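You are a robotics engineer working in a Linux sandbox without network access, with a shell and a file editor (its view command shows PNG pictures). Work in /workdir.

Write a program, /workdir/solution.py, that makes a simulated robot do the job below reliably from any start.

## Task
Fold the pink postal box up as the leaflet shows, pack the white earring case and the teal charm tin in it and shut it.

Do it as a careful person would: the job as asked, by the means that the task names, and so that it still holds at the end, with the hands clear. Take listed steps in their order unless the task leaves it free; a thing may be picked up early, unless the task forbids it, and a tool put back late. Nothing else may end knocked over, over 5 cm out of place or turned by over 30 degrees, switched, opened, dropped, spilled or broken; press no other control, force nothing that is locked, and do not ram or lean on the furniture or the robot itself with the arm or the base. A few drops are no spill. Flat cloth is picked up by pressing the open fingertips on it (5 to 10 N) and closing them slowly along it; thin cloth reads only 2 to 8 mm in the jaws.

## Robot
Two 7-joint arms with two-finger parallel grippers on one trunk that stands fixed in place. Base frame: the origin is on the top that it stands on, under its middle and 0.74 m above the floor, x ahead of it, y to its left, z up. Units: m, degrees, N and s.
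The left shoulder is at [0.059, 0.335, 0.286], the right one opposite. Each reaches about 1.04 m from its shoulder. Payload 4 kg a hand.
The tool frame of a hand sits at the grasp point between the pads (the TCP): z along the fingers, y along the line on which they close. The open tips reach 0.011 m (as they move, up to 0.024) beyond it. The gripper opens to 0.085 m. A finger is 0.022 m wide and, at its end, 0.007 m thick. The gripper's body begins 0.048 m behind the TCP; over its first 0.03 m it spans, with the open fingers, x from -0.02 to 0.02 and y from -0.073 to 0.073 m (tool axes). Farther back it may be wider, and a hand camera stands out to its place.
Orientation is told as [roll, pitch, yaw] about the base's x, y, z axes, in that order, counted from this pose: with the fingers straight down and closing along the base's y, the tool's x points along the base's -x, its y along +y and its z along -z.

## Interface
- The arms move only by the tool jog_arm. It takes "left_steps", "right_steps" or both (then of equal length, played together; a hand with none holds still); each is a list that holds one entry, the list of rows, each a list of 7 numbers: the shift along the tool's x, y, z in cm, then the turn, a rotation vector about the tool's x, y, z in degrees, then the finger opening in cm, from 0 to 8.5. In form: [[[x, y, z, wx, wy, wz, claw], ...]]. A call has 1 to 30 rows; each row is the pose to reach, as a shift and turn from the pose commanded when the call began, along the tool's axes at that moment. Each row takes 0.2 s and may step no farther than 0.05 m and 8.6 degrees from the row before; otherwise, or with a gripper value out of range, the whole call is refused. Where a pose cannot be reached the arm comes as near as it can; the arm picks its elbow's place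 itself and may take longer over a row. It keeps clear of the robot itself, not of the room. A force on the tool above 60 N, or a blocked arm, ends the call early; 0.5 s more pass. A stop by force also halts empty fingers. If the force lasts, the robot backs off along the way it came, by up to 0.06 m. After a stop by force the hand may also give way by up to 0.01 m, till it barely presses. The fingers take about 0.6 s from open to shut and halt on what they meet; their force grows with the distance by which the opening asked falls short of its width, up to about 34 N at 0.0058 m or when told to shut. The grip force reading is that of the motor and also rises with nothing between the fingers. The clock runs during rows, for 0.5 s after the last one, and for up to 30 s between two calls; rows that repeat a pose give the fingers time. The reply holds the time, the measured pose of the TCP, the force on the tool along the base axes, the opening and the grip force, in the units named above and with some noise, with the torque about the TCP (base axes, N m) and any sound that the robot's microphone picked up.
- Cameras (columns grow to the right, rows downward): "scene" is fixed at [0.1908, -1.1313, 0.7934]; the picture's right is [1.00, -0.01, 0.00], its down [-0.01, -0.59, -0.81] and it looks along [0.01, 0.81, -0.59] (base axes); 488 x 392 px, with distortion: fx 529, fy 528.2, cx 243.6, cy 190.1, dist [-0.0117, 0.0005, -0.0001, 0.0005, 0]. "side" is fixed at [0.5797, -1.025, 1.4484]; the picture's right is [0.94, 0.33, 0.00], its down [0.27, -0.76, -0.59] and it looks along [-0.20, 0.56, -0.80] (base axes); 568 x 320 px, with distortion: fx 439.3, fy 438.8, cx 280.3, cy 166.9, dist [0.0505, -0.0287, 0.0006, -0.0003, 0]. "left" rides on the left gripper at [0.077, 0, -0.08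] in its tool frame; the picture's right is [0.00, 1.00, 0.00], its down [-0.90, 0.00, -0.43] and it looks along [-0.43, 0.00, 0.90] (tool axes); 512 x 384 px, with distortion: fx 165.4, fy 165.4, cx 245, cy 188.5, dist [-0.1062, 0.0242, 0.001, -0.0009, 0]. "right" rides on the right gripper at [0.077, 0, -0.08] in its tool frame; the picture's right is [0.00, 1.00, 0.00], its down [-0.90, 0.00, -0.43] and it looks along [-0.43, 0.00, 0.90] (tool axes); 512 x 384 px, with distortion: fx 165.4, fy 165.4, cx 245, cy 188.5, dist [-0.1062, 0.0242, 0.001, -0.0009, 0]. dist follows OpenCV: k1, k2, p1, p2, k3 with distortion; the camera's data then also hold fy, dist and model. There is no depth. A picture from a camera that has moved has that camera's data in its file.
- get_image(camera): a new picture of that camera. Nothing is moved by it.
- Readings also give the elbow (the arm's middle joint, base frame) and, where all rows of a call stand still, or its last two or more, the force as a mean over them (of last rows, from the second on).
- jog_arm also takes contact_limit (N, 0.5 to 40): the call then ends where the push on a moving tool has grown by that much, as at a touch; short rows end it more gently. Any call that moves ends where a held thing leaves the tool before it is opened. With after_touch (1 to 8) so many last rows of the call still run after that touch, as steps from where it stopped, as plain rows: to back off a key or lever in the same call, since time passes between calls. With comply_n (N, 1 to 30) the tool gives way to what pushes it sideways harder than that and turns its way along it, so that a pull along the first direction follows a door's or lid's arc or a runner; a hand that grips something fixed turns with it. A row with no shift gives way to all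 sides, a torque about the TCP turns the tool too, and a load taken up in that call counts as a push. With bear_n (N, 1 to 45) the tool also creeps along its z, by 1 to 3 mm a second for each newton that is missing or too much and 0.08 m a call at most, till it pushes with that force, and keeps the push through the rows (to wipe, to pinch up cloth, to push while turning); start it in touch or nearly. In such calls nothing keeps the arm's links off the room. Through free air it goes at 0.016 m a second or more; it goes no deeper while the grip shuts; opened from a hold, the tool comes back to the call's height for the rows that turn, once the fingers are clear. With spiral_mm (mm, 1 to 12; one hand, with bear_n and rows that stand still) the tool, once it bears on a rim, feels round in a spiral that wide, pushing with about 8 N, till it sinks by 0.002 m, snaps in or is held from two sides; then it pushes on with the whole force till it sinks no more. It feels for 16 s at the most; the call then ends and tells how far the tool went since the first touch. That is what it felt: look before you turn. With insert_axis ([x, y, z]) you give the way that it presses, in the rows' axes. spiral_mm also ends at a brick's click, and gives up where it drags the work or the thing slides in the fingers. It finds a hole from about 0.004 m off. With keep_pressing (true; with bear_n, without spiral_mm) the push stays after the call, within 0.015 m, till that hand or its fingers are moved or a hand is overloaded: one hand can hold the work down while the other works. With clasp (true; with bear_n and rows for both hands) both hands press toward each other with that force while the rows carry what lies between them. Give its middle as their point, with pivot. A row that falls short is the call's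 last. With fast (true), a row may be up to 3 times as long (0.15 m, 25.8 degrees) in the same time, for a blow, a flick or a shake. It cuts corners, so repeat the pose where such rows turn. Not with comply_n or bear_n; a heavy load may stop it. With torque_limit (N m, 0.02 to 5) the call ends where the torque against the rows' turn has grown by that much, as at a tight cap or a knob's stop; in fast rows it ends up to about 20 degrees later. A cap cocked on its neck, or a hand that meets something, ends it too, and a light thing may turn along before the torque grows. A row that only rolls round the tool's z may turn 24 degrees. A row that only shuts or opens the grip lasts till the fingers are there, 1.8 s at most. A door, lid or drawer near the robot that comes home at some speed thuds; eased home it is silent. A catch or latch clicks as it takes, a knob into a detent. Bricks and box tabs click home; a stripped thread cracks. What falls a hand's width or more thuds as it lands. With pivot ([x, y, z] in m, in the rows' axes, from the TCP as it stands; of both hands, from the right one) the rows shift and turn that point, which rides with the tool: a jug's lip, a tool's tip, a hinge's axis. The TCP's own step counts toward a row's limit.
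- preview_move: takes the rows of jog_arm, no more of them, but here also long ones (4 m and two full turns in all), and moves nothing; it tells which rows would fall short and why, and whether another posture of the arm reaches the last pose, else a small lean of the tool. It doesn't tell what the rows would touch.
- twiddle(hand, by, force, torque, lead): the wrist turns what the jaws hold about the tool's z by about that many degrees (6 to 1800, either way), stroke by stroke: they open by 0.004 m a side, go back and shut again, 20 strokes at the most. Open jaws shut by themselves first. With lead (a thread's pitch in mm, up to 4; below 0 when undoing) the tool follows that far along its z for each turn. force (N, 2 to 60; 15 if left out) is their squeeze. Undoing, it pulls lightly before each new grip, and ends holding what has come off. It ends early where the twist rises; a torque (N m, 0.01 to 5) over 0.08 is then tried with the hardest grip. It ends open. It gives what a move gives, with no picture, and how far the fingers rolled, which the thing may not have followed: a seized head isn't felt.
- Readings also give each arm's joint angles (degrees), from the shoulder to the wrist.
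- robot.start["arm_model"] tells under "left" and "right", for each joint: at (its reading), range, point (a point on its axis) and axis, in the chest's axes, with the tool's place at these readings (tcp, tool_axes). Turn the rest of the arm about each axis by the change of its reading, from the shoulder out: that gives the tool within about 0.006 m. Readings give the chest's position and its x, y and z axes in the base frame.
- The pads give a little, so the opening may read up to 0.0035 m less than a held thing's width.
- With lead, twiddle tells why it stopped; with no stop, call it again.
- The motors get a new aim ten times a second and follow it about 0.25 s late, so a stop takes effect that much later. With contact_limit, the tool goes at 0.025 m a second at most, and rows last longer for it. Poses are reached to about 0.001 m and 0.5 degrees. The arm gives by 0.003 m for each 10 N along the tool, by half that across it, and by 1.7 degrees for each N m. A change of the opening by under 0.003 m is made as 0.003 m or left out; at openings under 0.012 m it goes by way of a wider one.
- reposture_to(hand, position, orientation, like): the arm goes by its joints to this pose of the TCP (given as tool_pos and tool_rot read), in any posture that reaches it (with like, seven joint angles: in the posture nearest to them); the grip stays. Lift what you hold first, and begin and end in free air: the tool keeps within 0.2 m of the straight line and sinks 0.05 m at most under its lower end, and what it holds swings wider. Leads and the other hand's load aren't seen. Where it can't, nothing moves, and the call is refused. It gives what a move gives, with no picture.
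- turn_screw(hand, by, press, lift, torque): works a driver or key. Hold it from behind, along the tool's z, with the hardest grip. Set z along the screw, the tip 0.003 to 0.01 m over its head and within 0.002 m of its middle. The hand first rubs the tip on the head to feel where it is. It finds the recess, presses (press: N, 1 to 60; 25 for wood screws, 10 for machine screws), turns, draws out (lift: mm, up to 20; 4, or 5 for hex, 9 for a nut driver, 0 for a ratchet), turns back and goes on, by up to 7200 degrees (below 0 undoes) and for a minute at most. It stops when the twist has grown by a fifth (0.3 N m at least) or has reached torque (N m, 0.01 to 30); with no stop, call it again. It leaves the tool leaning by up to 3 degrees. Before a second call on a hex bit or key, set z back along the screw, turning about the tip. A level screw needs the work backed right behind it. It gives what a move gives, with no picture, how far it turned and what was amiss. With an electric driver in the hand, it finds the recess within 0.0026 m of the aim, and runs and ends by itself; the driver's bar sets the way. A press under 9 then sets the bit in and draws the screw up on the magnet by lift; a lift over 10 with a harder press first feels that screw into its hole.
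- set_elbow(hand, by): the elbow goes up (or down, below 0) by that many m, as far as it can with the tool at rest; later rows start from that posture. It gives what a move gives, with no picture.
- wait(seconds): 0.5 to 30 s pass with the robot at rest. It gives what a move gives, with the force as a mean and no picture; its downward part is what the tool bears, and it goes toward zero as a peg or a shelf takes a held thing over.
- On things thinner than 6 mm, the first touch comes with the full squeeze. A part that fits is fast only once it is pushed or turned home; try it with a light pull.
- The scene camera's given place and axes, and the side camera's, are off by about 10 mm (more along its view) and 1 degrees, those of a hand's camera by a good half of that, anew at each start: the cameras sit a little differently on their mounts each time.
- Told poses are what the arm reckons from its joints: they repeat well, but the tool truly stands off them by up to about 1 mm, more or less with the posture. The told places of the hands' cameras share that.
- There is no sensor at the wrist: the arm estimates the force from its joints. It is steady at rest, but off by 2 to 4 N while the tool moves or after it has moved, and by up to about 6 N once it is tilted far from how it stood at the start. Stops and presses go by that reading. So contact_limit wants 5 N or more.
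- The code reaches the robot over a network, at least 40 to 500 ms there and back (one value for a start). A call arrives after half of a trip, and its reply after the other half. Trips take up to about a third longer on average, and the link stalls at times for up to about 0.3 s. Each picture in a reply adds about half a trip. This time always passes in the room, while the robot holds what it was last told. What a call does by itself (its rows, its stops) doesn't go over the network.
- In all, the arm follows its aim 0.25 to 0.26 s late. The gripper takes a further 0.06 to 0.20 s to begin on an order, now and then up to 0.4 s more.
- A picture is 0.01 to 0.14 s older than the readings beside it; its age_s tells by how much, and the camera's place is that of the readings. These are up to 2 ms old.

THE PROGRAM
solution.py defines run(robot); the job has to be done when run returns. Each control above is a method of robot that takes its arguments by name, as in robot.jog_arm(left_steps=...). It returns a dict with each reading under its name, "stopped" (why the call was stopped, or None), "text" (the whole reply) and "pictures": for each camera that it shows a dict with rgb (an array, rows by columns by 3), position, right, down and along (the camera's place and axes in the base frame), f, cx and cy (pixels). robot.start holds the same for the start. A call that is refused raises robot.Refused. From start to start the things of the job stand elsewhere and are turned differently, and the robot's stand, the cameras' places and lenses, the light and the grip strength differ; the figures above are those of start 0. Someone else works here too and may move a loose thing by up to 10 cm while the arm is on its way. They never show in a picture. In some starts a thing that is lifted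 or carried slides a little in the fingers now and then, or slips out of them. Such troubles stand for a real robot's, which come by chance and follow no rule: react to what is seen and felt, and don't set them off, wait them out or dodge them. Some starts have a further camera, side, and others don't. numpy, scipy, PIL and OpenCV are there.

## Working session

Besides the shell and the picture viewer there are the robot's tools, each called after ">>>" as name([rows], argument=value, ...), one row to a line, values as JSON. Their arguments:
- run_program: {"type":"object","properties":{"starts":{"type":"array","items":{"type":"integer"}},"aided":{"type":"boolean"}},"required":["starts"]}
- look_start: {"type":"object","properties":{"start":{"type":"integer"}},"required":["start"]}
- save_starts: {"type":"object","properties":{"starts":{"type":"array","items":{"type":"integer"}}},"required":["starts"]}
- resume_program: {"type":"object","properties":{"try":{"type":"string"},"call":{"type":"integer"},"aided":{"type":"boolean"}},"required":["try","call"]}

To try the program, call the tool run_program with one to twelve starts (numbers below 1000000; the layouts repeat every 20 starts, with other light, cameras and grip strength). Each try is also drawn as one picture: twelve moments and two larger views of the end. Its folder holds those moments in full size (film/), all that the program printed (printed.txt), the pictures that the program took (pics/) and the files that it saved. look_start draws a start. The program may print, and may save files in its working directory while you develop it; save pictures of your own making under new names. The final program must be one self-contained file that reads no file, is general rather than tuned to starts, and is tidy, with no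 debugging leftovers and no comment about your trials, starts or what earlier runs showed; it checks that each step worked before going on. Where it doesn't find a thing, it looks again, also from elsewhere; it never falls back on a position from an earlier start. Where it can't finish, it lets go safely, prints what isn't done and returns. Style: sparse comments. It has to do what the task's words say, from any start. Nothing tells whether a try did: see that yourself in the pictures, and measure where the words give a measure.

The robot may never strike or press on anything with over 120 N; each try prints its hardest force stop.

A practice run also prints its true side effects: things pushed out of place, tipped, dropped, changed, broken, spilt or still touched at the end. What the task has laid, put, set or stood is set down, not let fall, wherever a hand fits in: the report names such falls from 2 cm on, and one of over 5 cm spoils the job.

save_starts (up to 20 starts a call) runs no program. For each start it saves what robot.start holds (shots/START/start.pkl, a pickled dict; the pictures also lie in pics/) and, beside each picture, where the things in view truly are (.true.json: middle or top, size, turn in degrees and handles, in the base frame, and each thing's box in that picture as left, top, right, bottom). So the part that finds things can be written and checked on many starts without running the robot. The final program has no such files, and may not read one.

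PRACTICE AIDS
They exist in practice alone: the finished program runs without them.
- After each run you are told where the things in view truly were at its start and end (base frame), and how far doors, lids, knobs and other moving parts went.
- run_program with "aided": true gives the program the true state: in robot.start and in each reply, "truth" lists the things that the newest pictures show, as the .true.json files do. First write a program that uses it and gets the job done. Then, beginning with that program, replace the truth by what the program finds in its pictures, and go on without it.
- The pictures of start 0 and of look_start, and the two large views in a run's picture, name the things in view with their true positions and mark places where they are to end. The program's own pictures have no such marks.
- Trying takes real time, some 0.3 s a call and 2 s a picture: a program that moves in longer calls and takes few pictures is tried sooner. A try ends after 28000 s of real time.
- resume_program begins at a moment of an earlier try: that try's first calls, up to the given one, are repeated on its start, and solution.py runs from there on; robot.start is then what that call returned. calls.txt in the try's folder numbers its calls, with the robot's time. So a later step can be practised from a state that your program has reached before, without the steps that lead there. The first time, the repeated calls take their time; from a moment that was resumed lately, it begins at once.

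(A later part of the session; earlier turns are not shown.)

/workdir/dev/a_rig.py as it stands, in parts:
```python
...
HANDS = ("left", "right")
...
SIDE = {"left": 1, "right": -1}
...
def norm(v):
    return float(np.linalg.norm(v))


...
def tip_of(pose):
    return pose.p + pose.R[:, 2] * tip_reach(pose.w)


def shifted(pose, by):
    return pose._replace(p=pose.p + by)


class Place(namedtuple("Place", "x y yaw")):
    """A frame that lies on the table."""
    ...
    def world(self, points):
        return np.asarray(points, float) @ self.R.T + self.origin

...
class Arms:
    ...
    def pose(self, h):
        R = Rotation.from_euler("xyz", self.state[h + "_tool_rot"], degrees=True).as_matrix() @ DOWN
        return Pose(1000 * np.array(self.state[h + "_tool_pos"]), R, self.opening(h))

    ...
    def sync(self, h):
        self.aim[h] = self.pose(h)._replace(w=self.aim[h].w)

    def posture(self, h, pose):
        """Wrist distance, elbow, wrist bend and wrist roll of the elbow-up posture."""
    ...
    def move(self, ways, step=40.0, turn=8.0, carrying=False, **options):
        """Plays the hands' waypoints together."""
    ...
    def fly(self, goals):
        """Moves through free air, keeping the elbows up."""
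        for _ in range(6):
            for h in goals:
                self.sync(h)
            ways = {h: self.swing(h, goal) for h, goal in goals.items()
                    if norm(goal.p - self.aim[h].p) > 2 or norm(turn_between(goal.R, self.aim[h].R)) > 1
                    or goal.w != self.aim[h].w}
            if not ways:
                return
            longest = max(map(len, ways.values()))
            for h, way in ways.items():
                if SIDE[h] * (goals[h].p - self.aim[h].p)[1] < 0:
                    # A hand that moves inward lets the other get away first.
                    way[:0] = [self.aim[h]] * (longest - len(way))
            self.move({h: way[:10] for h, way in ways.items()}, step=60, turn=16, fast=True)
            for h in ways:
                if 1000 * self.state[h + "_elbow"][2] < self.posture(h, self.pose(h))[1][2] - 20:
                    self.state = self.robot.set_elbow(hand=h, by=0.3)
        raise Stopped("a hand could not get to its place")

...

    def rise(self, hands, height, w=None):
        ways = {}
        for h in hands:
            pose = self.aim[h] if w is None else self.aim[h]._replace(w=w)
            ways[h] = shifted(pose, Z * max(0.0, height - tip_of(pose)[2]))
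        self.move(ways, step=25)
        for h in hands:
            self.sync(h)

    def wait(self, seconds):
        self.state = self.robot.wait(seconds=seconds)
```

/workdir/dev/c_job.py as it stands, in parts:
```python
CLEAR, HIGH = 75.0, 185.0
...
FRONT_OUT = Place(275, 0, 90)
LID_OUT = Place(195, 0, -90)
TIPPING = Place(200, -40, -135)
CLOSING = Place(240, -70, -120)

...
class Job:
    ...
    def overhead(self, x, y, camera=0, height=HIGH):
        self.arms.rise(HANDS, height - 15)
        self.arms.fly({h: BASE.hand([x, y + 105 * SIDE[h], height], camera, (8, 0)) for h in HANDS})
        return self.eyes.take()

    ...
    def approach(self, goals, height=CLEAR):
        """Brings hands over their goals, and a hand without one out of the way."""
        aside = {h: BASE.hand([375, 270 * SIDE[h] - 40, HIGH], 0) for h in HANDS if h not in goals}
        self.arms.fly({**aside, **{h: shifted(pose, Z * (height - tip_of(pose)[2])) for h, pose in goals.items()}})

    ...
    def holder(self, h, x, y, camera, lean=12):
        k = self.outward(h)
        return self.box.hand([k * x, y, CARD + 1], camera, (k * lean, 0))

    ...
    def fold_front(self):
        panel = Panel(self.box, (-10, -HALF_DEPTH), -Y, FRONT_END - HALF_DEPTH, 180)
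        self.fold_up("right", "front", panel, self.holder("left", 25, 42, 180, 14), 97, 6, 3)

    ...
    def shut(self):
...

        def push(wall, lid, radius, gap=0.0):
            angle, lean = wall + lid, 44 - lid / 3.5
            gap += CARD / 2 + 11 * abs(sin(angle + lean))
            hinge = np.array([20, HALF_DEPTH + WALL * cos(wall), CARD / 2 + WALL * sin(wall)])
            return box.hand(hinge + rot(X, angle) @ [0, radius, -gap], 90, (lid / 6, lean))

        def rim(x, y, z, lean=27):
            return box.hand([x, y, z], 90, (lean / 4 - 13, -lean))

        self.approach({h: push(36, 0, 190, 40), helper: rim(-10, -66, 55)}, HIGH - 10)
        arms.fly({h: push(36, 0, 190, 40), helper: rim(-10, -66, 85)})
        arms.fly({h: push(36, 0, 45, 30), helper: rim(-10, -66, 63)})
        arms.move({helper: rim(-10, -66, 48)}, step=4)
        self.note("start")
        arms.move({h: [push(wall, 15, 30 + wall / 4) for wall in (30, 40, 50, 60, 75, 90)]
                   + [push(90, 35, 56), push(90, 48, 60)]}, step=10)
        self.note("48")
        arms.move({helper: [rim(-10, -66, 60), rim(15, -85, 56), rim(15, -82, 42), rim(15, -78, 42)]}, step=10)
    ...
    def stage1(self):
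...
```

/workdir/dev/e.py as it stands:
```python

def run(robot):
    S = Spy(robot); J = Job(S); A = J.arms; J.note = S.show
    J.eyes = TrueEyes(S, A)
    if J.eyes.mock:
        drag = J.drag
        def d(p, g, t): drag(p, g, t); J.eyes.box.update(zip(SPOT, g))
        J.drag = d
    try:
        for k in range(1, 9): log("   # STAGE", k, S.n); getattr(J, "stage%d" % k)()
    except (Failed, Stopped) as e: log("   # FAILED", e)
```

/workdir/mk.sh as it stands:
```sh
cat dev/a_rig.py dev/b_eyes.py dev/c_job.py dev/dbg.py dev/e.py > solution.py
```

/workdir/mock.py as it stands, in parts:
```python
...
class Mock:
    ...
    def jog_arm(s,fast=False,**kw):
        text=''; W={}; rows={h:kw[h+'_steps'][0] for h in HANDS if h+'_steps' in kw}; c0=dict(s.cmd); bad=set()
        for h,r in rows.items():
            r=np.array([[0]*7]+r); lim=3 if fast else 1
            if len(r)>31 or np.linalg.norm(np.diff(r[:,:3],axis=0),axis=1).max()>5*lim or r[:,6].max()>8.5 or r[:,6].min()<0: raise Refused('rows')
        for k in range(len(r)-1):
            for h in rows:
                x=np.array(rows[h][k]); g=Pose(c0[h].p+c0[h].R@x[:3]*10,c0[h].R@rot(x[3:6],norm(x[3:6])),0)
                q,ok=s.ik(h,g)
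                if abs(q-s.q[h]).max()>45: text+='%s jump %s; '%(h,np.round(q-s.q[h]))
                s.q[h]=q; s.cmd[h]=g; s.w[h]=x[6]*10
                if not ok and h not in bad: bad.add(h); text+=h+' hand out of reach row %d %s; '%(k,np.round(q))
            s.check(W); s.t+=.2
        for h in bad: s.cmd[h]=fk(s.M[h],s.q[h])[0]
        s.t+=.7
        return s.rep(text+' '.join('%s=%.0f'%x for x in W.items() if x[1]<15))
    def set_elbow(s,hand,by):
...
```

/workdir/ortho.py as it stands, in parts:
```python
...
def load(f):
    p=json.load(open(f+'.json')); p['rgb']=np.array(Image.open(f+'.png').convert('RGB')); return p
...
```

```bash
cd /workdir && python3 - <<'E'
s=open('dev/c_job.py').read()
s=s.replace("CLOSING = Place(240, -70, -120)","CLOSING = Place(250, -100, -103)")
s=s.replace("def push(wall, lid, radius, gap=0.0):\n            angle, lean = wall + lid, 44 - lid / 3.5","def push(wall, lid, radius, gap=0.0, lean=44):\n            angle, lean = wall + lid, lean - lid / 3.5")
s=s.replace("push(36, 0, 190, 40)","push(36, 0, 190, 40, 30)")
s=s.replace('self.holder("left", 25, 42, 180, 14)','self.holder("left", 28, 50, 180, 15)')
s=s.replace("LID_OUT = Place(195, 0, -90)","LID_OUT = Place(197, 0, -90)")
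s=s.replace("[375, 270 * SIDE[h] - 40, HIGH]","[375, 260 * SIDE[h] - 45, HIGH]")
open('dev/c_job.py','w').write(s)
s=open('dev/e.py').read()
s=s.replace("        J.drag = d\n","""        J.drag = d
        st = J.slide_tray
        def t(a, b):
            st(a, b)
            for n, y in (("order board", 0), ("white earring case", 44), ("teal charm tin", -44)):
                x = [t for t in robot.T if t["name"] == n][0]; x["centre"] = b.world([0, y, 0]) / 1000; x["yaw"] = b.yaw
        J.slide_tray = t
""")
open('dev/e.py','w').write(s)
E
sed -i 's/if x\[1\]<15/if x[1]<10/' mock.py; sh mk.sh && python3 mock.py 0 400 | grep '^   #' | cut -c1-150;  for i in $(seq 1 19); do echo -n "$i: "; python3 mock.py $i 400 | grep '^   #' | awk '/STAGE 2/{p=1} /STAGE 8/{p=0} !p' | sed 's/jog_arm//; s/   #//; s/STAGE//' | cut -c1-100 | tr '\n' ' '; echo; done
```

```text
   # STAGE 1 0
   # STAGE 2 38
   # STAGE 3 78
   #106 jog_arm 2.1s ['hands=1']
   # STAGE 4 106
   # STAGE 5 142
   #146 jog_arm 5.1s ['hands=10']
   #152 jog_arm 1.7s ['wall=8']
   #158 jog_arm 5.1s ['hands=10']
   #169 jog_arm 5.1s ['hands=8']
   # STAGE 6 177
   # STAGE 7 207
   # STAGE 8 224
1:   1 0   8 217 
2:   1 0   8 217 
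3:   1 0   8 216 
4:   1 0   8 228 
5:   1 0   8 224 
6:   1 0 1  2.7s ['wall=-3']   8 225 
7:   1 0   8 223 
8:   1 0   8 224 
9:   1 0   8 217 
10:   1 0 1  2.7s ['wall=1'] 
11:   1 0   8 226 
12:   1 0 1  2.7s ['wall=-127']   8 219 
13:   1 0   8 219 
14:   1 0   8 225 
15:   1 0   8 222 
16:   1 0   8 223 
17:   1 0   8 226 
18:   1 0   8 224 
19:   1 0   8 220 
```

```bash
cd /workdir && python3 - <<'E'
s=open('dev/c_job.py').read()
s=s.replace("        self.arms.rise(HANDS, height - 15)\n","        near = norm(self.arms.aim[\"left\"].p - self.arms.aim[\"right\"].p) < 200\n        self.arms.rise(HANDS, height - 15, apart=45 * near)\n")
open('dev/c_job.py','w').write(s)
s=open('dev/a_rig.py').read()
i=s.index("    def rise("); j=s.index("    def wait(")
s=s[:i]+'''    def rise(self, hands, height, apart=0.0):
        self.move({h: shifted(self.aim[h], [0, SIDE[h] * apart, max(0.0, height - tip_of(self.aim[h])[2])])
                   for h in hands}, step=30)
        for h in hands:
            self.sync(h)

'''+s[j:]
open('dev/a_rig.py','w').write(s)
E
sh mk.sh;  python3 mock.py 10 400 2>&1| grep -v '^#' | cut -c1-150 | tail
```

```text
   # STAGE 4 100
   # STAGE 5 136
   #140 jog_arm 5.1s ['hands=10']
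   #146 jog_arm 1.5s ['wall=-8']
   #152 jog_arm 5.1s ['hands=10']
   #163 jog_arm 5.1s ['hands=8']
   # STAGE 6 171
   # STAGE 7 201
   # STAGE 8 218
t 463.0999999999882
```

```bash
cd /workdir && python3 - <<'E'
s=open('dev/a_rig.py').read()
s=s.replace('if 1000 * self.state[h + "_elbow"][2] < self.posture(h, self.pose(h))[1][2] - 20:','if norm(1000 * np.array(self.state[h + "_elbow"]) - self.posture(h, self.pose(h))[1]) > 70:')
open('dev/a_rig.py','w').write(s)
E
cat > mockall.sh <<'E'
for i in ${@:-$(seq 0 19)}; do echo -n "$i: "; python3 mock.py $i 600 2>&1 | grep -E '^   #|^t |Error' | grep -v STAGE | sed 's/jog_arm [0-9.]*s//; s/   #//' | cut -c1-90 | tr '\n' ' ' | tr -d "[]'"; echo; done
E
sed -i 's/if x\[1\]<10/if x[1]<7.5/' mock.py; sh mk.sh; sh mockall.sh
```

```text
0: t 485.39999999998776 
1: t 470.49999999998823 
2: t 471.9999999999883 
3: t 472.2999999999882 
4: t 484.49999999998795 
5: t 484.29999999998796 
6: 1  wall=-3 46  wall=4 t 476.8999999999881 
7: 46  wall=5 t 476.09999999998803 
8: t 476.199999999988 
9: 72  hands=7 t 468.3999999999882 
10: 1  wall=1 t 473.59999999998826 
11: t 493.59999999998735 
12: 1  wall=-127 t 486.1999999999878 
13: t 483.59999999998774 
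14: t 484.5999999999878 
15: t 488.9999999999877 
16: t 483.4999999999877 
17: t 486.59999999998774 
18: t 478.699999999988 
19: t 484.29999999998756 
```

>>> run_program(starts=[5,6], aided=true)

```text
start 5: the program ran to its end; ended at 663 s after 358 calls; force stops 1, the hardest at 64 N; side effects: pb board was pushed out of place; pb box lid is still touched; picture: runs/045_start5/film.png
truly, at the start (base frame, m): pink postal box middle [0.084, -0.147, 0.002], turned 40.0 degrees; white earring case middle [0.319, 0.067, 0.017], turned -86.0 degrees; pink postal box inside top [0.083, -0.146, 0.003], turned 40.0 degrees; teal charm tin middle [0.231, 0.06, 0.017], turned -86.0 degrees; order board middle [0.274, 0.063, 0.006], turned -86.0 degrees; pink postal box right front ear middle [0.225, -0.149, 0.002], turned to -0.0 degrees (shut 90.0, open 0.0); pink postal box right side middle [0.166, -0.078, 0.002], turned to -0.0 degrees (shut 90.0, open 0.0); pink postal box right back ear middle [0.107, -0.008, 0.002], turned to 0.0 degrees (shut 90.0, open 0.0)
truly, at the end (base frame, m): pink postal box middle [0.244, -0.103, 0.002], turned -108.0 degrees; white earring case middle [0.236, -0.135, 0.012], turned 163.0 degrees; pink postal box inside top [0.246, -0.103, 0.003], turned -108.0 degrees; teal charm tin middle [0.256, -0.07, 0.012], turned 163.0 degrees; pink postal box lid middle [0.252, -0.105, 0.073], turned to 70.8 degrees (shut 90.0, open 0.0); pink postal box lid flap middle [0.182, -0.083, 0.079], turned to 61.0 degrees (shut 90.0, open 0.0); pink postal box right lid wing middle [0.22, -0.177, 0.056], turned to 87.5 degrees (shut 90.0, open 0.0); pink postal box wall top middle [0.184, -0.083, 0.052], turned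 to 91.8 degrees (shut 90.0, open 0.0); pink postal box left front ear middle [0.2, -0.033, 0.027], turned to 89.6 degrees (shut 90.0, open 0.0); pink postal box back wall middle [0.308, -0.123, 0.027], turned to 90.0 degrees (shut 90.0, open 0.0); pink postal box right back ear middle [0.289, -0.173, 0.027], turned to 89.6 degrees (shut 90.0, open 0.0); pink postal box front wall middle [0.181, -0.082, 0.027], turned to 89.4 degrees (shut 90.0, open 0.0); pink postal box right side middle [0.219, -0.181, 0.027], turned to 89.3 degrees (shut 90.0, open 0.0); pink postal box inner wall middle [0.188, -0.085, 0.027], turned to 87.4 degrees (shut 90.0, open 0.0); pink postal box left lid wing middle [0.268, -0.028, 0.056], turned to 87.5 degrees (shut 90.0, open 0.0); pink postal box right front ear middle [0.168, -0.133, 0.027], turned to 89.6 degrees (shut 90.0, open 0.0)
truly, parts that move: pink postal box right front ear turns from 90 (shut) to 0 (open) degrees: -0 at the start, -8.4 to 144.1 on the way, 89.6 at the end; pink postal box right side turns from 90 (shut) to 0 (open) degrees: -0 at the start, -0 to 138.7 on the way, 89.3 at the end; pink postal box right back ear turns from 90 (shut) to 0 (open) degrees: 0 at the start, -8.4 to 151.2 on the way, 89.6 at the end; pink postal box inner wall turns from 90 (shut) to 0 (open) degrees: -0 at the start, -0.9 to 109.5 on the way, 87.4 at the end; pink postal box wall top turns from 90 (shut) to 0 (open) degrees: -0 at the start, -1.3 to 97.1 on the way, 91.8 at the end; pink postal box front wall turns from 90 (shut) to 0 (open) degrees: -0 at the start, -0 to 92.4 on the way, 89.4 at the end; pink postal box left front ear turns from 90 (shut) to 0 (open) degrees: -0 at the start, -9.3 to 145.8 on the way, 89.6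 at the end; pink postal box right lid wing turns from 90 (shut) to 0 (open) degrees: 0 at the start, 0 to 141.8 on the way, 87.5 at the end

start 6: the program ran to its end; ended at 618 s after 327 calls; force stops 1, the hardest at 65 N; side effects: pb board was pushed out of place; pb box lid is still touched; picture: runs/045_start6/film.png
truly, at the start (base frame, m): pink postal box middle [0.202, -0.068, 0.002], turned 114.0 degrees; white earring case middle [0.121, 0.131, 0.017], turned 126.0 degrees; pink postal box inside top [0.201, -0.069, 0.003], turned 114.0 degrees; teal charm tin middle [0.192, 0.182, 0.017], turned 126.0 degrees; pink postal box inner wall middle [0.34, -0.008, 0.002], turned to -0.0 degrees (shut 90.0, open 0.0); pink postal box wall top middle [0.313, -0.019, 0.002], turned to -0.0 degrees (shut 90.0, open 0.0); pink postal box left front ear middle [0.33, -0.129, 0.002], turned to -0.0 degrees (shut 90.0, open 0.0); pink postal box front wall middle [0.287, -0.031, 0.002], turned to -0.0 degrees (shut 90.0, open 0.0); pink postal box right front ear middle [0.244, 0.067, 0.002], turned to -0.0 degrees (shut 90.0, open 0.0); pink postal box left side middle [0.245, -0.166, 0.002], turned to -0.0 degrees (shut 90.0, open 0.0); pink postal box right side middle [0.159, 0.03, 0.002], turned to -0.0 degrees (shut 90.0, open 0.0); pink postal box left back ear middle [0.161, -0.203, 0.002], turned to 0.0 degrees (shut 90.0, open 0.0); pink postal box back wall middle [0.118, -0.105, 0.002], turned to -0.0 degrees (shut 90.0, open 0.0); order board middle [0.157, 0.157, 0.006], turned 126.0 degrees
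truly, at the end (base frame, m): pink postal box middle [0.246, -0.104, 0.002], turned -107.0 degrees; white earring case middle [0.239, -0.135, 0.012], turned -16.0 degrees; pink postal box inside top [0.247, -0.104, 0.003], turned -107.0 degrees; teal charm tin middle [0.259, -0.073, 0.012], turned -16.0 degrees; pink postal box lid middle [0.254, -0.106, 0.073], turned to 70.8 degrees (shut 90.0, open 0.0); pink postal box lid flap middle [0.183, -0.085, 0.079], turned to 62.2 degrees (shut 90.0, open 0.0); pink postal box right lid wing middle [0.223, -0.178, 0.056], turned to 87.5 degrees (shut 90.0, open 0.0); pink postal box wall top middle [0.185, -0.086, 0.052], turned to 92.3 degrees (shut 90.0, open 0.0); pink postal box left front ear middle [0.2, -0.035, 0.027], turned to 89.6 degrees (shut 90.0, open 0.0); pink postal box back wall middle [0.31, -0.123, 0.027], turned to 90.0 degrees (shut 90.0, open 0.0); pink postal box right back ear middle [0.291, -0.173, 0.027], turned to 89.6 degrees (shut 90.0, open 0.0); pink postal box front wall middle [0.182, -0.085, 0.027], turned to 89.4 degrees (shut 90.0, open 0.0); pink postal box right side middle [0.222, -0.182, 0.027], turned to 89.3 degrees (shut 90.0, open 0.0); pink postal box inner wall middle [0.189, -0.087, 0.027], turned to 86.9 degrees (shut 90.0, open 0.0); pink postal box left lid wing middle [0.267, -0.029, 0.056], turned to 87.5 degrees (shut 90.0, open 0.0); pink postal box right front ear middle [0.17, -0.136, 0.027], turned to 89.6 degrees (shut 90.0, open 0.0)
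truly, parts that move: pink postal box inner wall turns from 90 (shut) to 0 (open) degrees: -0 at the start, -0.2 to 102.6 on the way, 86.9 at the end; pink postal box wall top turns from 90 (shut) to 0 (open) degrees: -0 at the start, -0.5 to 98.1 on the way, 92.3 at the end; pink postal box left front ear turns from 90 (shut) to 0 (open) degrees: -0 at the start, -10.4 to 144.4 on the way, 89.6 at the end; pink postal box front wall turns from 90 (shut) to 0 (open) degrees: -0 at the start, -0.2 to 92 on the way, 89.4 at the end; pink postal box right front ear turns from 90 (shut) to 0 (open) degrees: -0 at the start, -11.3 to 143.9 on the way, 89.6 at the end; pink postal box left side turns from 90 (shut) to 0 (open) degrees: -0 at the start, -0 to 139.6 on the way, 88.8 at the end; pink postal box right side turns from 90 (shut) to 0 (open) degrees: -0 at the start, -0 to 140.1 on the way, 89.3 at the end; pink postal box left back ear turns from 90 (shut) to 0 (open) degrees: 0 at the start, -10.4 to 152.3 on the way, 90 at the end
```

```bash
cd /workdir; for d in $(ls runs | tail -2); do echo $d; cat runs/$d/log.txt | cut -c1-150; done
```

```text
045_start5
   # STAGE 1 0
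#23 LOOK t=33 84,-147,2,40   F-0,1,-1 F-0,-1,0
tray [274.  63. -86.]
#25 tray 5.7 t=39 84,-147,2,40   F-2,0,2 F-0,0,-0
#26 tray 5.7 t=43 84,-147,2,40   F-2,1,1 F0,1,-0
#32 LOOK t=50 84,-147,2,40   F-1,2,-1 F-0,-2,0
#36 dragged t=61 209,-112,2,52   F-4,0,7 F-1,-1,1
#42 LOOK t=67 209,-112,2,52   F-1,0,-1 F0,-1,2
#47 dragged t=77 245,-97,2,54   F-2,-1,6 F1,-1,-0
#53 LOOK t=83 246,-97,2,54   F-2,1,-0 F0,-1,1
#57 dragged t=94 274,-16,2,80  rbe=1 F0,-3,7 F-2,-4,10
#63 LOOK t=100 274,-16,2,80   F-1,1,-1 F2,0,0
#67 dragged t=108 275,-4,2,86   F1,-1,6 F-3,-7,9
#73 LOOK t=114 274,-3,2,86   F-1,1,0 F1,-2,-0
#95 LOOK t=141 274,-3,2,86   F-0,-0,-1 F-1,-0,-0
   # STAGE 2 95
#99 lift t=153 274,-5,2,86  rs=45 F1,8,4 F-3,-5,20
#100 under t=154 274,-5,2,86  rs=27 F-0,1,-0 F-3,-5,20
#102 held t=163 274,-5,2,86  rbe=-8 rfe=-8 rs=139 F0,4,5 F-3,-5,20
#109 LOOK t=171 274,-5,2,86  rbe=-0 rfe=-0 rs=81 F-2,0,1 F-1,1,0
#114 lift t=183 275,-3,1,87  ls=43 F-1,4,15 F1,-6,6
#115 under t=184 275,-3,2,87  ls=26 F-2,4,15 F0,-1,2
#117 held t=194 275,-3,2,87  lbe=-9 lfe=-9 ls=139 F-1,3,15 F0,-6,9
#124 LOOK t=202 275,-4,2,87  lbe=-0 lfe=-0 ls=81 F-2,0,-2 F1,-1,-0
#129 held t=215 275,-3,2,87  rfe=144 rs=78 F-0,1,-2 F-2,-4,16
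#136 LOOK t=224 275,-4,2,87  rfe=83 rs=81 F1,1,-1 F0,0,0
#141 held t=238 275,-4,2,87  lfe=145 ls=78 F-2,3,12 F2,-0,1
#148 LOOK t=248 275,-4,2,87  lfe=84 ls=81 F-1,-1,-2 F1,-2,1
   # STAGE 3 148
#155 lift t=265 275,-4,1,86  fw=6 iw=-1 wt=-1 F-4,3,25 F-1,-1,1
#156 under t=266 275,-4,1,86   F-3,3,25 F-0,0,2
#158 held t=274 275,-4,1,86   F-3,3,25 F2,-2,0
#166 LOOK t=284 275,-4,2,86   F-2,1,-1 F2,-0,1
#170 lift t=295 275,-4,1,86  fw=46 iw=5 wt=5 F-4,2,24 F0,-1,1
#171 under t=297 275,-4,1,86  fw=21 iw=1 wt=0 F-4,2,24 F1,-2,3
#173 held t=304 275,-4,1,86  fw=91 iw=5 lfe=91 ls=80 rfe=91 rs=80 wt=6 F-3,2,24 F3,-2,2
#181 LOOK t=314 275,-4,2,86  fw=41 iw=1 lfe=84 rfe=83 wt=0 F-0,0,-2 F2,0,-0
#185 25 t=324 275,-4,2,86  fw=91 iw=6 lfe=92 rfe=92 rs=79 wt=8 F-2,2,24 F5,-2,2
#186 90 t=327 275,-4,1,86  fw=92 iw=15 lfe=107 ls=82 rfe=107 rs=82 wt=59 F-2,2,24 F2,-2,12
#187 150 t=330 275,-4,1,86  fw=88 iw=49 lfe=90 ls=90 rfe=90 rs=90 wt=97 F-2,2,24 F-0,-1,5
#188 low t=332 275,-4,1,86  iw=54 F-2,2,24 F-2,-2,3
#189 w 27.0 t=333 275,-4,2,86  iw=63 F-2,2,24 F1,0,1
#190 w 23.9 t=334 275,-5,2,86 1 iw=74 wt=89 F-2,2,24 F0,0,0
#191 w 14.8 t=336 275,-5,2,86  fw=89 iw=103 ls=88 rs=88 wt=71 F-2,3,24 F2,-1,0
#192 w 9.1 t=337 275,-5,2,86  iw=110 F-3,3,23 F4,-2,0
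#193 w 9.1 t=338 275,-5,1,86   F-3,3,23 F1,-2,1
   #196 jog_arm 1.6s ['heard: click, click']
#196 press t=344 275,-5,1,86  iw=98 wt=81 F-3,3,23 F-3,-5,16
#202 LOOK t=351 275,-5,2,86   F-2,0,0 F-0,-0,1
   # STAGE 4 202
#204 grip 9.5 t=357 274,-5,2,86  iw=99 F0,1,-1 F0,-0,1
#206 slid 9.5 t=364 197,0,3,-90   F0,1,-1 F1,1,0
#212 LOOK t=372 197,0,2,-90   F-1,0,-0 F-1,0,1
#217 held t=387 197,0,2,-90  iw=98 lbe=151 F-0,1,-0 F0,-3,14
#224 LOOK t=395 197,0,2,-90  lbe=88 F-1,1,-0 F-0,1,0
#229 held t=409 197,0,2,-90  rbe=151 F-0,2,11 F2,0,1
#236 LOOK t=417 197,0,2,-90  rbe=88 F-1,0,-0 F-0,-1,0
#238 grip 9.5 t=423 198,0,2,-90  iw=100 F-0,1,-0 F0,-2,2
#244 slid 9.5 t=451 217,0,49,-90 45 bw=45 lbe=86 rbe=87 F-0,1,-0 F0,-2,2
#250 LOOK t=458 215,-1,47,-90 43 bw=43 iw=98 F-1,1,-0 F1,0,-1
   # STAGE 5 250
#255 lift t=471 215,-1,47,-90 43 llw=42 F1,10,5 F-2,-6,19
#256 under t=473 215,-1,47,-90 43 llw=25 F-1,1,2 F-2,-7,19
#258 held t=482 215,-1,47,-91 43 llw=142 F-1,1,2 F-2,-6,18
#265 LOOK t=490 215,-1,47,-91 43 llw=83 F-1,1,0 F2,-1,0
#269 lift t=501 215,0,47,-91 43 rlw=42 F-4,3,18 F1,-8,6
#270 under t=502 215,0,47,-91 43 rlw=25 F-4,3,18 F1,-0,2
#272 held t=511 216,0,47,-90 43 rlw=142 F-4,2,18 F-1,-4,6
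#279 LOOK t=519 216,0,47,-90 43 rlw=83 F-2,0,-1 F4,-1,1
#283 lift t=530 215,0,47,-91 43 lf=44 F-4,3,23 F5,-3,6
#284 under t=532 215,0,47,-91 43 lf=26 F-4,3,23 F0,-1,2
#286 held t=538 215,0,47,-91 43 lf=112 F-4,3,23 F4,-1,5
#294 LOOK t=548 215,0,47,-91 43  F-1,1,0 F1,-1,1
   # STAGE 6 294
#297 grip 9.5 t=556 216,1,47,-91 43 iw=99 F-0,0,1 F1,0,4
#299 slid 9.5 t=561 251,-100,2,-103  bw=40 F-0,0,1 F1,-0,-1
#305 LOOK t=569 250,-100,2,-103  lf=60 F-1,1,-0 F1,-0,1
earring case [335. 240. -90.]
#315 grip 51.3 t=587 250,-100,2,-103   F-0,0,-1 F0,-1,2
#318 down 51.3 t=593 250,-100,1,-103  iw=98 F-0,-0,-0 F1,-1,2
#325 LOOK t=601 250,-100,2,-103   F-0,0,0 F0,-2,1
charm tin [247. 240. -90.]
#333 grip 54.0 t=615 250,-100,2,-103   F-2,0,0 F0,-1,1
#336 down 54.0 t=621 250,-100,1,-103   F1,1,-1 F0,-1,2
#343 LOOK t=630 249,-100,2,-103   F-1,-0,-0 F0,-1,1
   # STAGE 7 343
#350 start t=642 250,-100,2,-103   F1,2,13 F1,-1,2
#351 48 t=647 249,-100,3,-103 2 bw=90 fw=90 lfe=90 llw=85 l=45 rbe=90 rfe=90 rlw=85 F-0,2,11 F4,-2,2
#352 stop t=650 248,-101,2,-104  l=44 F-2,1,-0 F3,-2,2
#353 63 t=651 249,-101,2,-105  llw=87 l=61 rlw=87 F-0,0,1 F2,-0,3
#355 tuck t=657 250,-102,2,-108  lbe=90 lfe=90 lf=92 F-2,3,7 F4,-1,4
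#356 82 t=659 250,-102,1,-108  fw=90 iw=96 l=69 lf=97 wt=83 F-3,3,6 F11,-7,26
   #358 jog_arm 2.0s ['stopped in row 5 (right hand): the force on the tool passed its limit at 64 N (the readings are from after the stop); the comma
   # FAILED stopped in row 5 (right hand): the force on the tool passed its limit at 64 N (the readings are from after the stop); the commanded pose i
045_start6
   # STAGE 1 0
#22 LOOK t=32 202,-68,2,114   F-1,-0,-1 F-0,1,1
tray [157. 157. 126.]
#24 tray 5.6 t=39 202,-68,2,114   F-0,-0,-0 F-0,-0,-1
#25 tray 5.9 t=42 202,-68,2,114   F-2,-1,3 F-0,0,-0
#31 LOOK t=50 202,-68,2,114   F-1,-0,-0 F-0,-0,1
#35 dragged t=59 247,-69,2,113   F-5,-0,7 F-0,0,0
#41 LOOK t=66 247,-69,2,113   F-0,-1,-1 F0,-1,-1
#45 dragged t=75 267,-6,2,94   F-4,-3,7 F0,-6,11
#51 LOOK t=81 267,-6,2,94   F-2,0,-1 F-0,0,1
#55 dragged t=89 272,-1,2,92   F-7,-1,7 F-1,-2,9
#61 LOOK t=95 273,-1,2,92   F-1,2,-1 F-1,0,0
#82 LOOK t=122 273,-1,2,92   F-1,1,-0 F-0,-1,0
   # STAGE 2 82
#86 lift t=133 272,-3,1,91  rs=44 F0,6,5 F-3,-3,20
#87 under t=135 272,-3,2,91  rs=27 F-0,1,-0 F-4,-4,20
#89 held t=144 273,-3,1,91  rbe=-11 rfe=-11 rs=140 F-0,5,7 F-3,-3,20
#96 LOOK t=153 273,-3,2,91  rbe=-0 rfe=-0 rs=82 F0,0,-2 F1,1,2
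#101 lift t=165 273,-2,1,91  ls=44 F-3,3,18 F2,-7,5
#102 under t=166 273,-2,2,91  ls=26 F-3,3,18 F-1,1,1
#104 held t=176 273,-2,1,92  lbe=-10 lfe=-10 ls=140 F-3,3,18 F-1,-4,6
#111 LOOK t=183 273,-2,2,92  lbe=-0 lfe=-0 ls=81 F-1,0,-1 F-0,-1,-0
#116 held t=197 273,-2,2,91  rfe=144 rs=78 F-0,0,0 F-1,-1,13
#123 LOOK t=206 273,-2,2,91  rfe=83 rs=82 F-0,1,-1 F0,0,1
#128 held t=221 273,-2,2,91  lfe=144 ls=77 F-1,2,13 F0,-0,1
#136 LOOK t=233 273,-2,2,91  lfe=84 ls=82 F-1,-0,0 F-0,0,-0
   # STAGE 3 136
#142 lift t=248 273,-2,1,91  fw=46 iw=6 wt=6 F-5,2,24 F2,-0,-0
#143 under t=250 273,-2,1,91  fw=17 iw=-0 wt=-0 F-4,2,24 F0,0,-0
#145 held t=257 273,-3,2,91  fw=91 iw=6 lfe=91 ls=80 rfe=91 rs=81 wt=7 F-4,2,24 F2,-1,0
#153 LOOK t=267 273,-2,2,91  fw=41 iw=1 lfe=84 rfe=83 wt=0 F-0,-2,-1 F-0,1,1
#157 25 t=277 273,-3,2,91  fw=91 iw=7 lfe=92 rfe=92 rs=80 wt=8 F-4,3,24 F2,-2,-0
#158 90 t=280 273,-3,1,91  fw=92 iw=15 lfe=106 ls=82 rfe=105 rs=82 wt=60 F-4,3,24 F-1,-1,7
   #159 jog_arm 2.6s ['stopped in row 6 (right hand): the held thing left the tool; the commanded pose is now the measured one']
#160 150 t=284 274,-3,1,91  fw=90 iw=44 lfe=90 ls=90 rfe=90 rs=90 wt=98 F-4,1,26 F-2,0,5
#161 low t=286 274,-3,1,91  iw=52 F-4,1,26 F-1,-0,2
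#162 w 28.8 t=287 274,-3,2,91  fw=89 iw=60 wt=97 F-4,1,26 F3,-1,0
#163 w 25.7 t=289 274,-3,2,91  iw=68 wt=93 F-4,1,27 F4,-0,0
#164 w 22.9 t=290 274,-3,2,91  iw=78 lfe=90 wt=86 F-4,1,26 F2,-2,-0
#165 w 17.0 t=292 274,-3,1,91  iw=97 ls=89 rs=89 wt=74 F-4,1,26 F2,-1,0
#166 w 14.9 t=293 274,-3,1,91  iw=103 wt=71 F-4,1,26 F-0,-3,0
#174 LOOK t=305 274,-2,2,91  iw=100 wt=79 F-1,-0,-0 F-0,0,0
   # STAGE 4 174
#177 grip 9.6 t=312 273,-2,2,91  fw=90 F-2,-0,-1 F0,0,-1
#179 slid 9.6 t=320 197,-2,2,-90  wt=80 F-2,-0,-1 F-0,0,0
#185 LOOK t=328 196,-2,2,-90   F0,0,-1 F0,1,-0
#190 held t=342 196,-2,2,-90  iw=99 lbe=152 F0,-0,-0 F-1,-0,14
#197 LOOK t=352 196,-2,2,-90  lbe=88 F-0,1,-2 F0,-1,0
#202 held t=366 196,-2,2,-90  rbe=152 wt=80 F-1,0,12 F-0,2,0
#209 LOOK t=374 196,-2,2,-90  rbe=88 F-2,-1,-2 F0,0,0
   #211 jog_arm 3.2s ['heard: click, click']
#211 grip 9.6 t=382 195,-1,2,-90  iw=100 F-1,-0,-0 F0,1,0
#217 slid 9.6 t=409 216,1,49,-90 45 bw=45 lbe=87 rbe=87 F-1,-0,-0 F1,-2,-1
#223 LOOK t=417 213,1,46,-90 42 bw=42 iw=98 F-0,1,-1 F-0,0,-0
   # STAGE 5 223
#228 lift t=430 213,1,46,-91 42 llw=53 F1,2,1 F-2,-3,18
#229 under t=431 213,1,46,-91 42 llw=28 F-1,0,-1 F-2,-3,18
#231 held t=440 213,1,46,-91 42 llw=143 F-1,3,2 F-2,-3,18
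#238 LOOK t=448 213,1,46,-91 42 llw=84 F0,-0,-1 F-0,0,0
#242 lift t=459 214,1,46,-91 42 rlw=50 F-2,4,18 F-0,-4,3
#243 under t=460 214,1,46,-91 42 rlw=27 F-2,4,18 F-1,1,1
#245 held t=470 214,1,46,-91 42 rlw=143 F-2,3,18 F-2,-1,4
#252 LOOK t=478 214,1,46,-91 42 rlw=84 F-0,-0,-0 F-0,-0,-0
#256 lift t=490 213,2,46,-91 42 lf=47 F-2,4,26 F4,-3,3
#257 under t=491 213,2,46,-91 42 lf=28 F-2,4,26 F-0,0,0
#259 held t=496 213,2,46,-91 42 lf=114 F-1,4,26 F1,-1,2
#267 LOOK t=506 213,2,46,-91 42  F0,-1,-1 F-1,0,0
   # STAGE 6 267
#270 grip 9.6 t=514 213,2,46,-91 42 iw=99 F-2,-2,-1 F-0,0,-0
#272 slid 9.6 t=519 250,-101,2,-103  bw=39 F-2,-2,-0 F-0,0,1
#278 LOOK t=527 250,-101,2,-103  lf=62 F-1,-1,-2 F-0,1,-0
earring case [245. 239.  90.]
#285 grip 51.5 t=540 250,-101,2,-103   F-2,-1,1 F0,0,0
#288 down 51.5 t=545 250,-101,1,-103  iw=98 F-1,0,-1 F0,0,0
#295 LOOK t=554 250,-101,2,-103   F1,-0,-1 F-0,1,-0
charm tin [333. 239.  90.]
#303 grip 53.9 t=569 250,-101,2,-103   F-1,1,-1 F1,1,-0
#306 down 53.9 t=575 250,-101,2,-103   F-0,-1,0 F1,2,-1
#313 LOOK t=584 250,-101,2,-103   F-2,-0,-0 F-0,-1,-0
   # STAGE 7 313
#319 start t=596 250,-101,2,-103   F-2,1,14 F-1,-0,-0
#320 48 t=601 250,-101,2,-103 1 bw=90 lfe=91 llw=85 l=46 rbe=90 rlw=85 F-3,-0,12 F3,0,1
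#321 stop t=603 248,-101,2,-104  lfe=90 l=45 F-3,1,1 F1,-1,1
#322 63 t=606 249,-102,2,-104  llw=87 l=62 rlw=87 F-2,1,0 F2,0,1
#324 tuck t=611 251,-103,2,-107  lbe=90 lf=94 F-4,3,8 F0,-0,1
#325 82 t=614 251,-103,1,-107  iw=95 l=69 lf=98 wt=84 F-3,3,8 F9,-5,24
   #327 jog_arm 2.0s ['stopped in row 5 (right hand): the force on the tool passed its limit at 65 N (the readings are from after the stop); the comma
   # FAILED stopped in row 5 (right hand): the force on the tool passed its limit at 65 N (the readings are from after the stop); the commanded pose i
```

```bash
cd /workdir
mkdir -p data; for s in 5 6; do mkdir -p data/045_$s; cp runs/045_start$s/look*.pkl data/045_$s/; done; ls data/045_5 | tr '\n' ' '; python3 - <<'E'
import pickle,glob,numpy as np,cv2
F=sorted(glob.glob('data/045_5/*.pkl'))
ims=[]
for k,c in ((0,0),(9,1),(14,0),(16,1),(19,0),(23,1),(24,0),(25,0),(28,1)):
    d=pickle.load(open(F[k],'rb')); ims.append(d['pics'][c][1]['rgb'])
W=np.vstack([np.hstack(ims[i:i+3]) for i in (0,3,6)])
cv2.imwrite('v/m.png',W[...,::-1])
E
```

```text
look007.pkl look013.pkl look023.pkl look032.pkl look042.pkl look053.pkl look063.pkl look073.pkl look078.pkl look085.pkl look095.pkl look109.pkl look124.pkl look136.pkl look148.pkl look166.pkl look181.pkl look202.pkl look212.pkl look224.pkl look236.pkl look250.pkl look265.pkl look279.pkl look294.pkl look305.pkl look311.pkl look325.pkl look330.pkl look343.pkl 
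```

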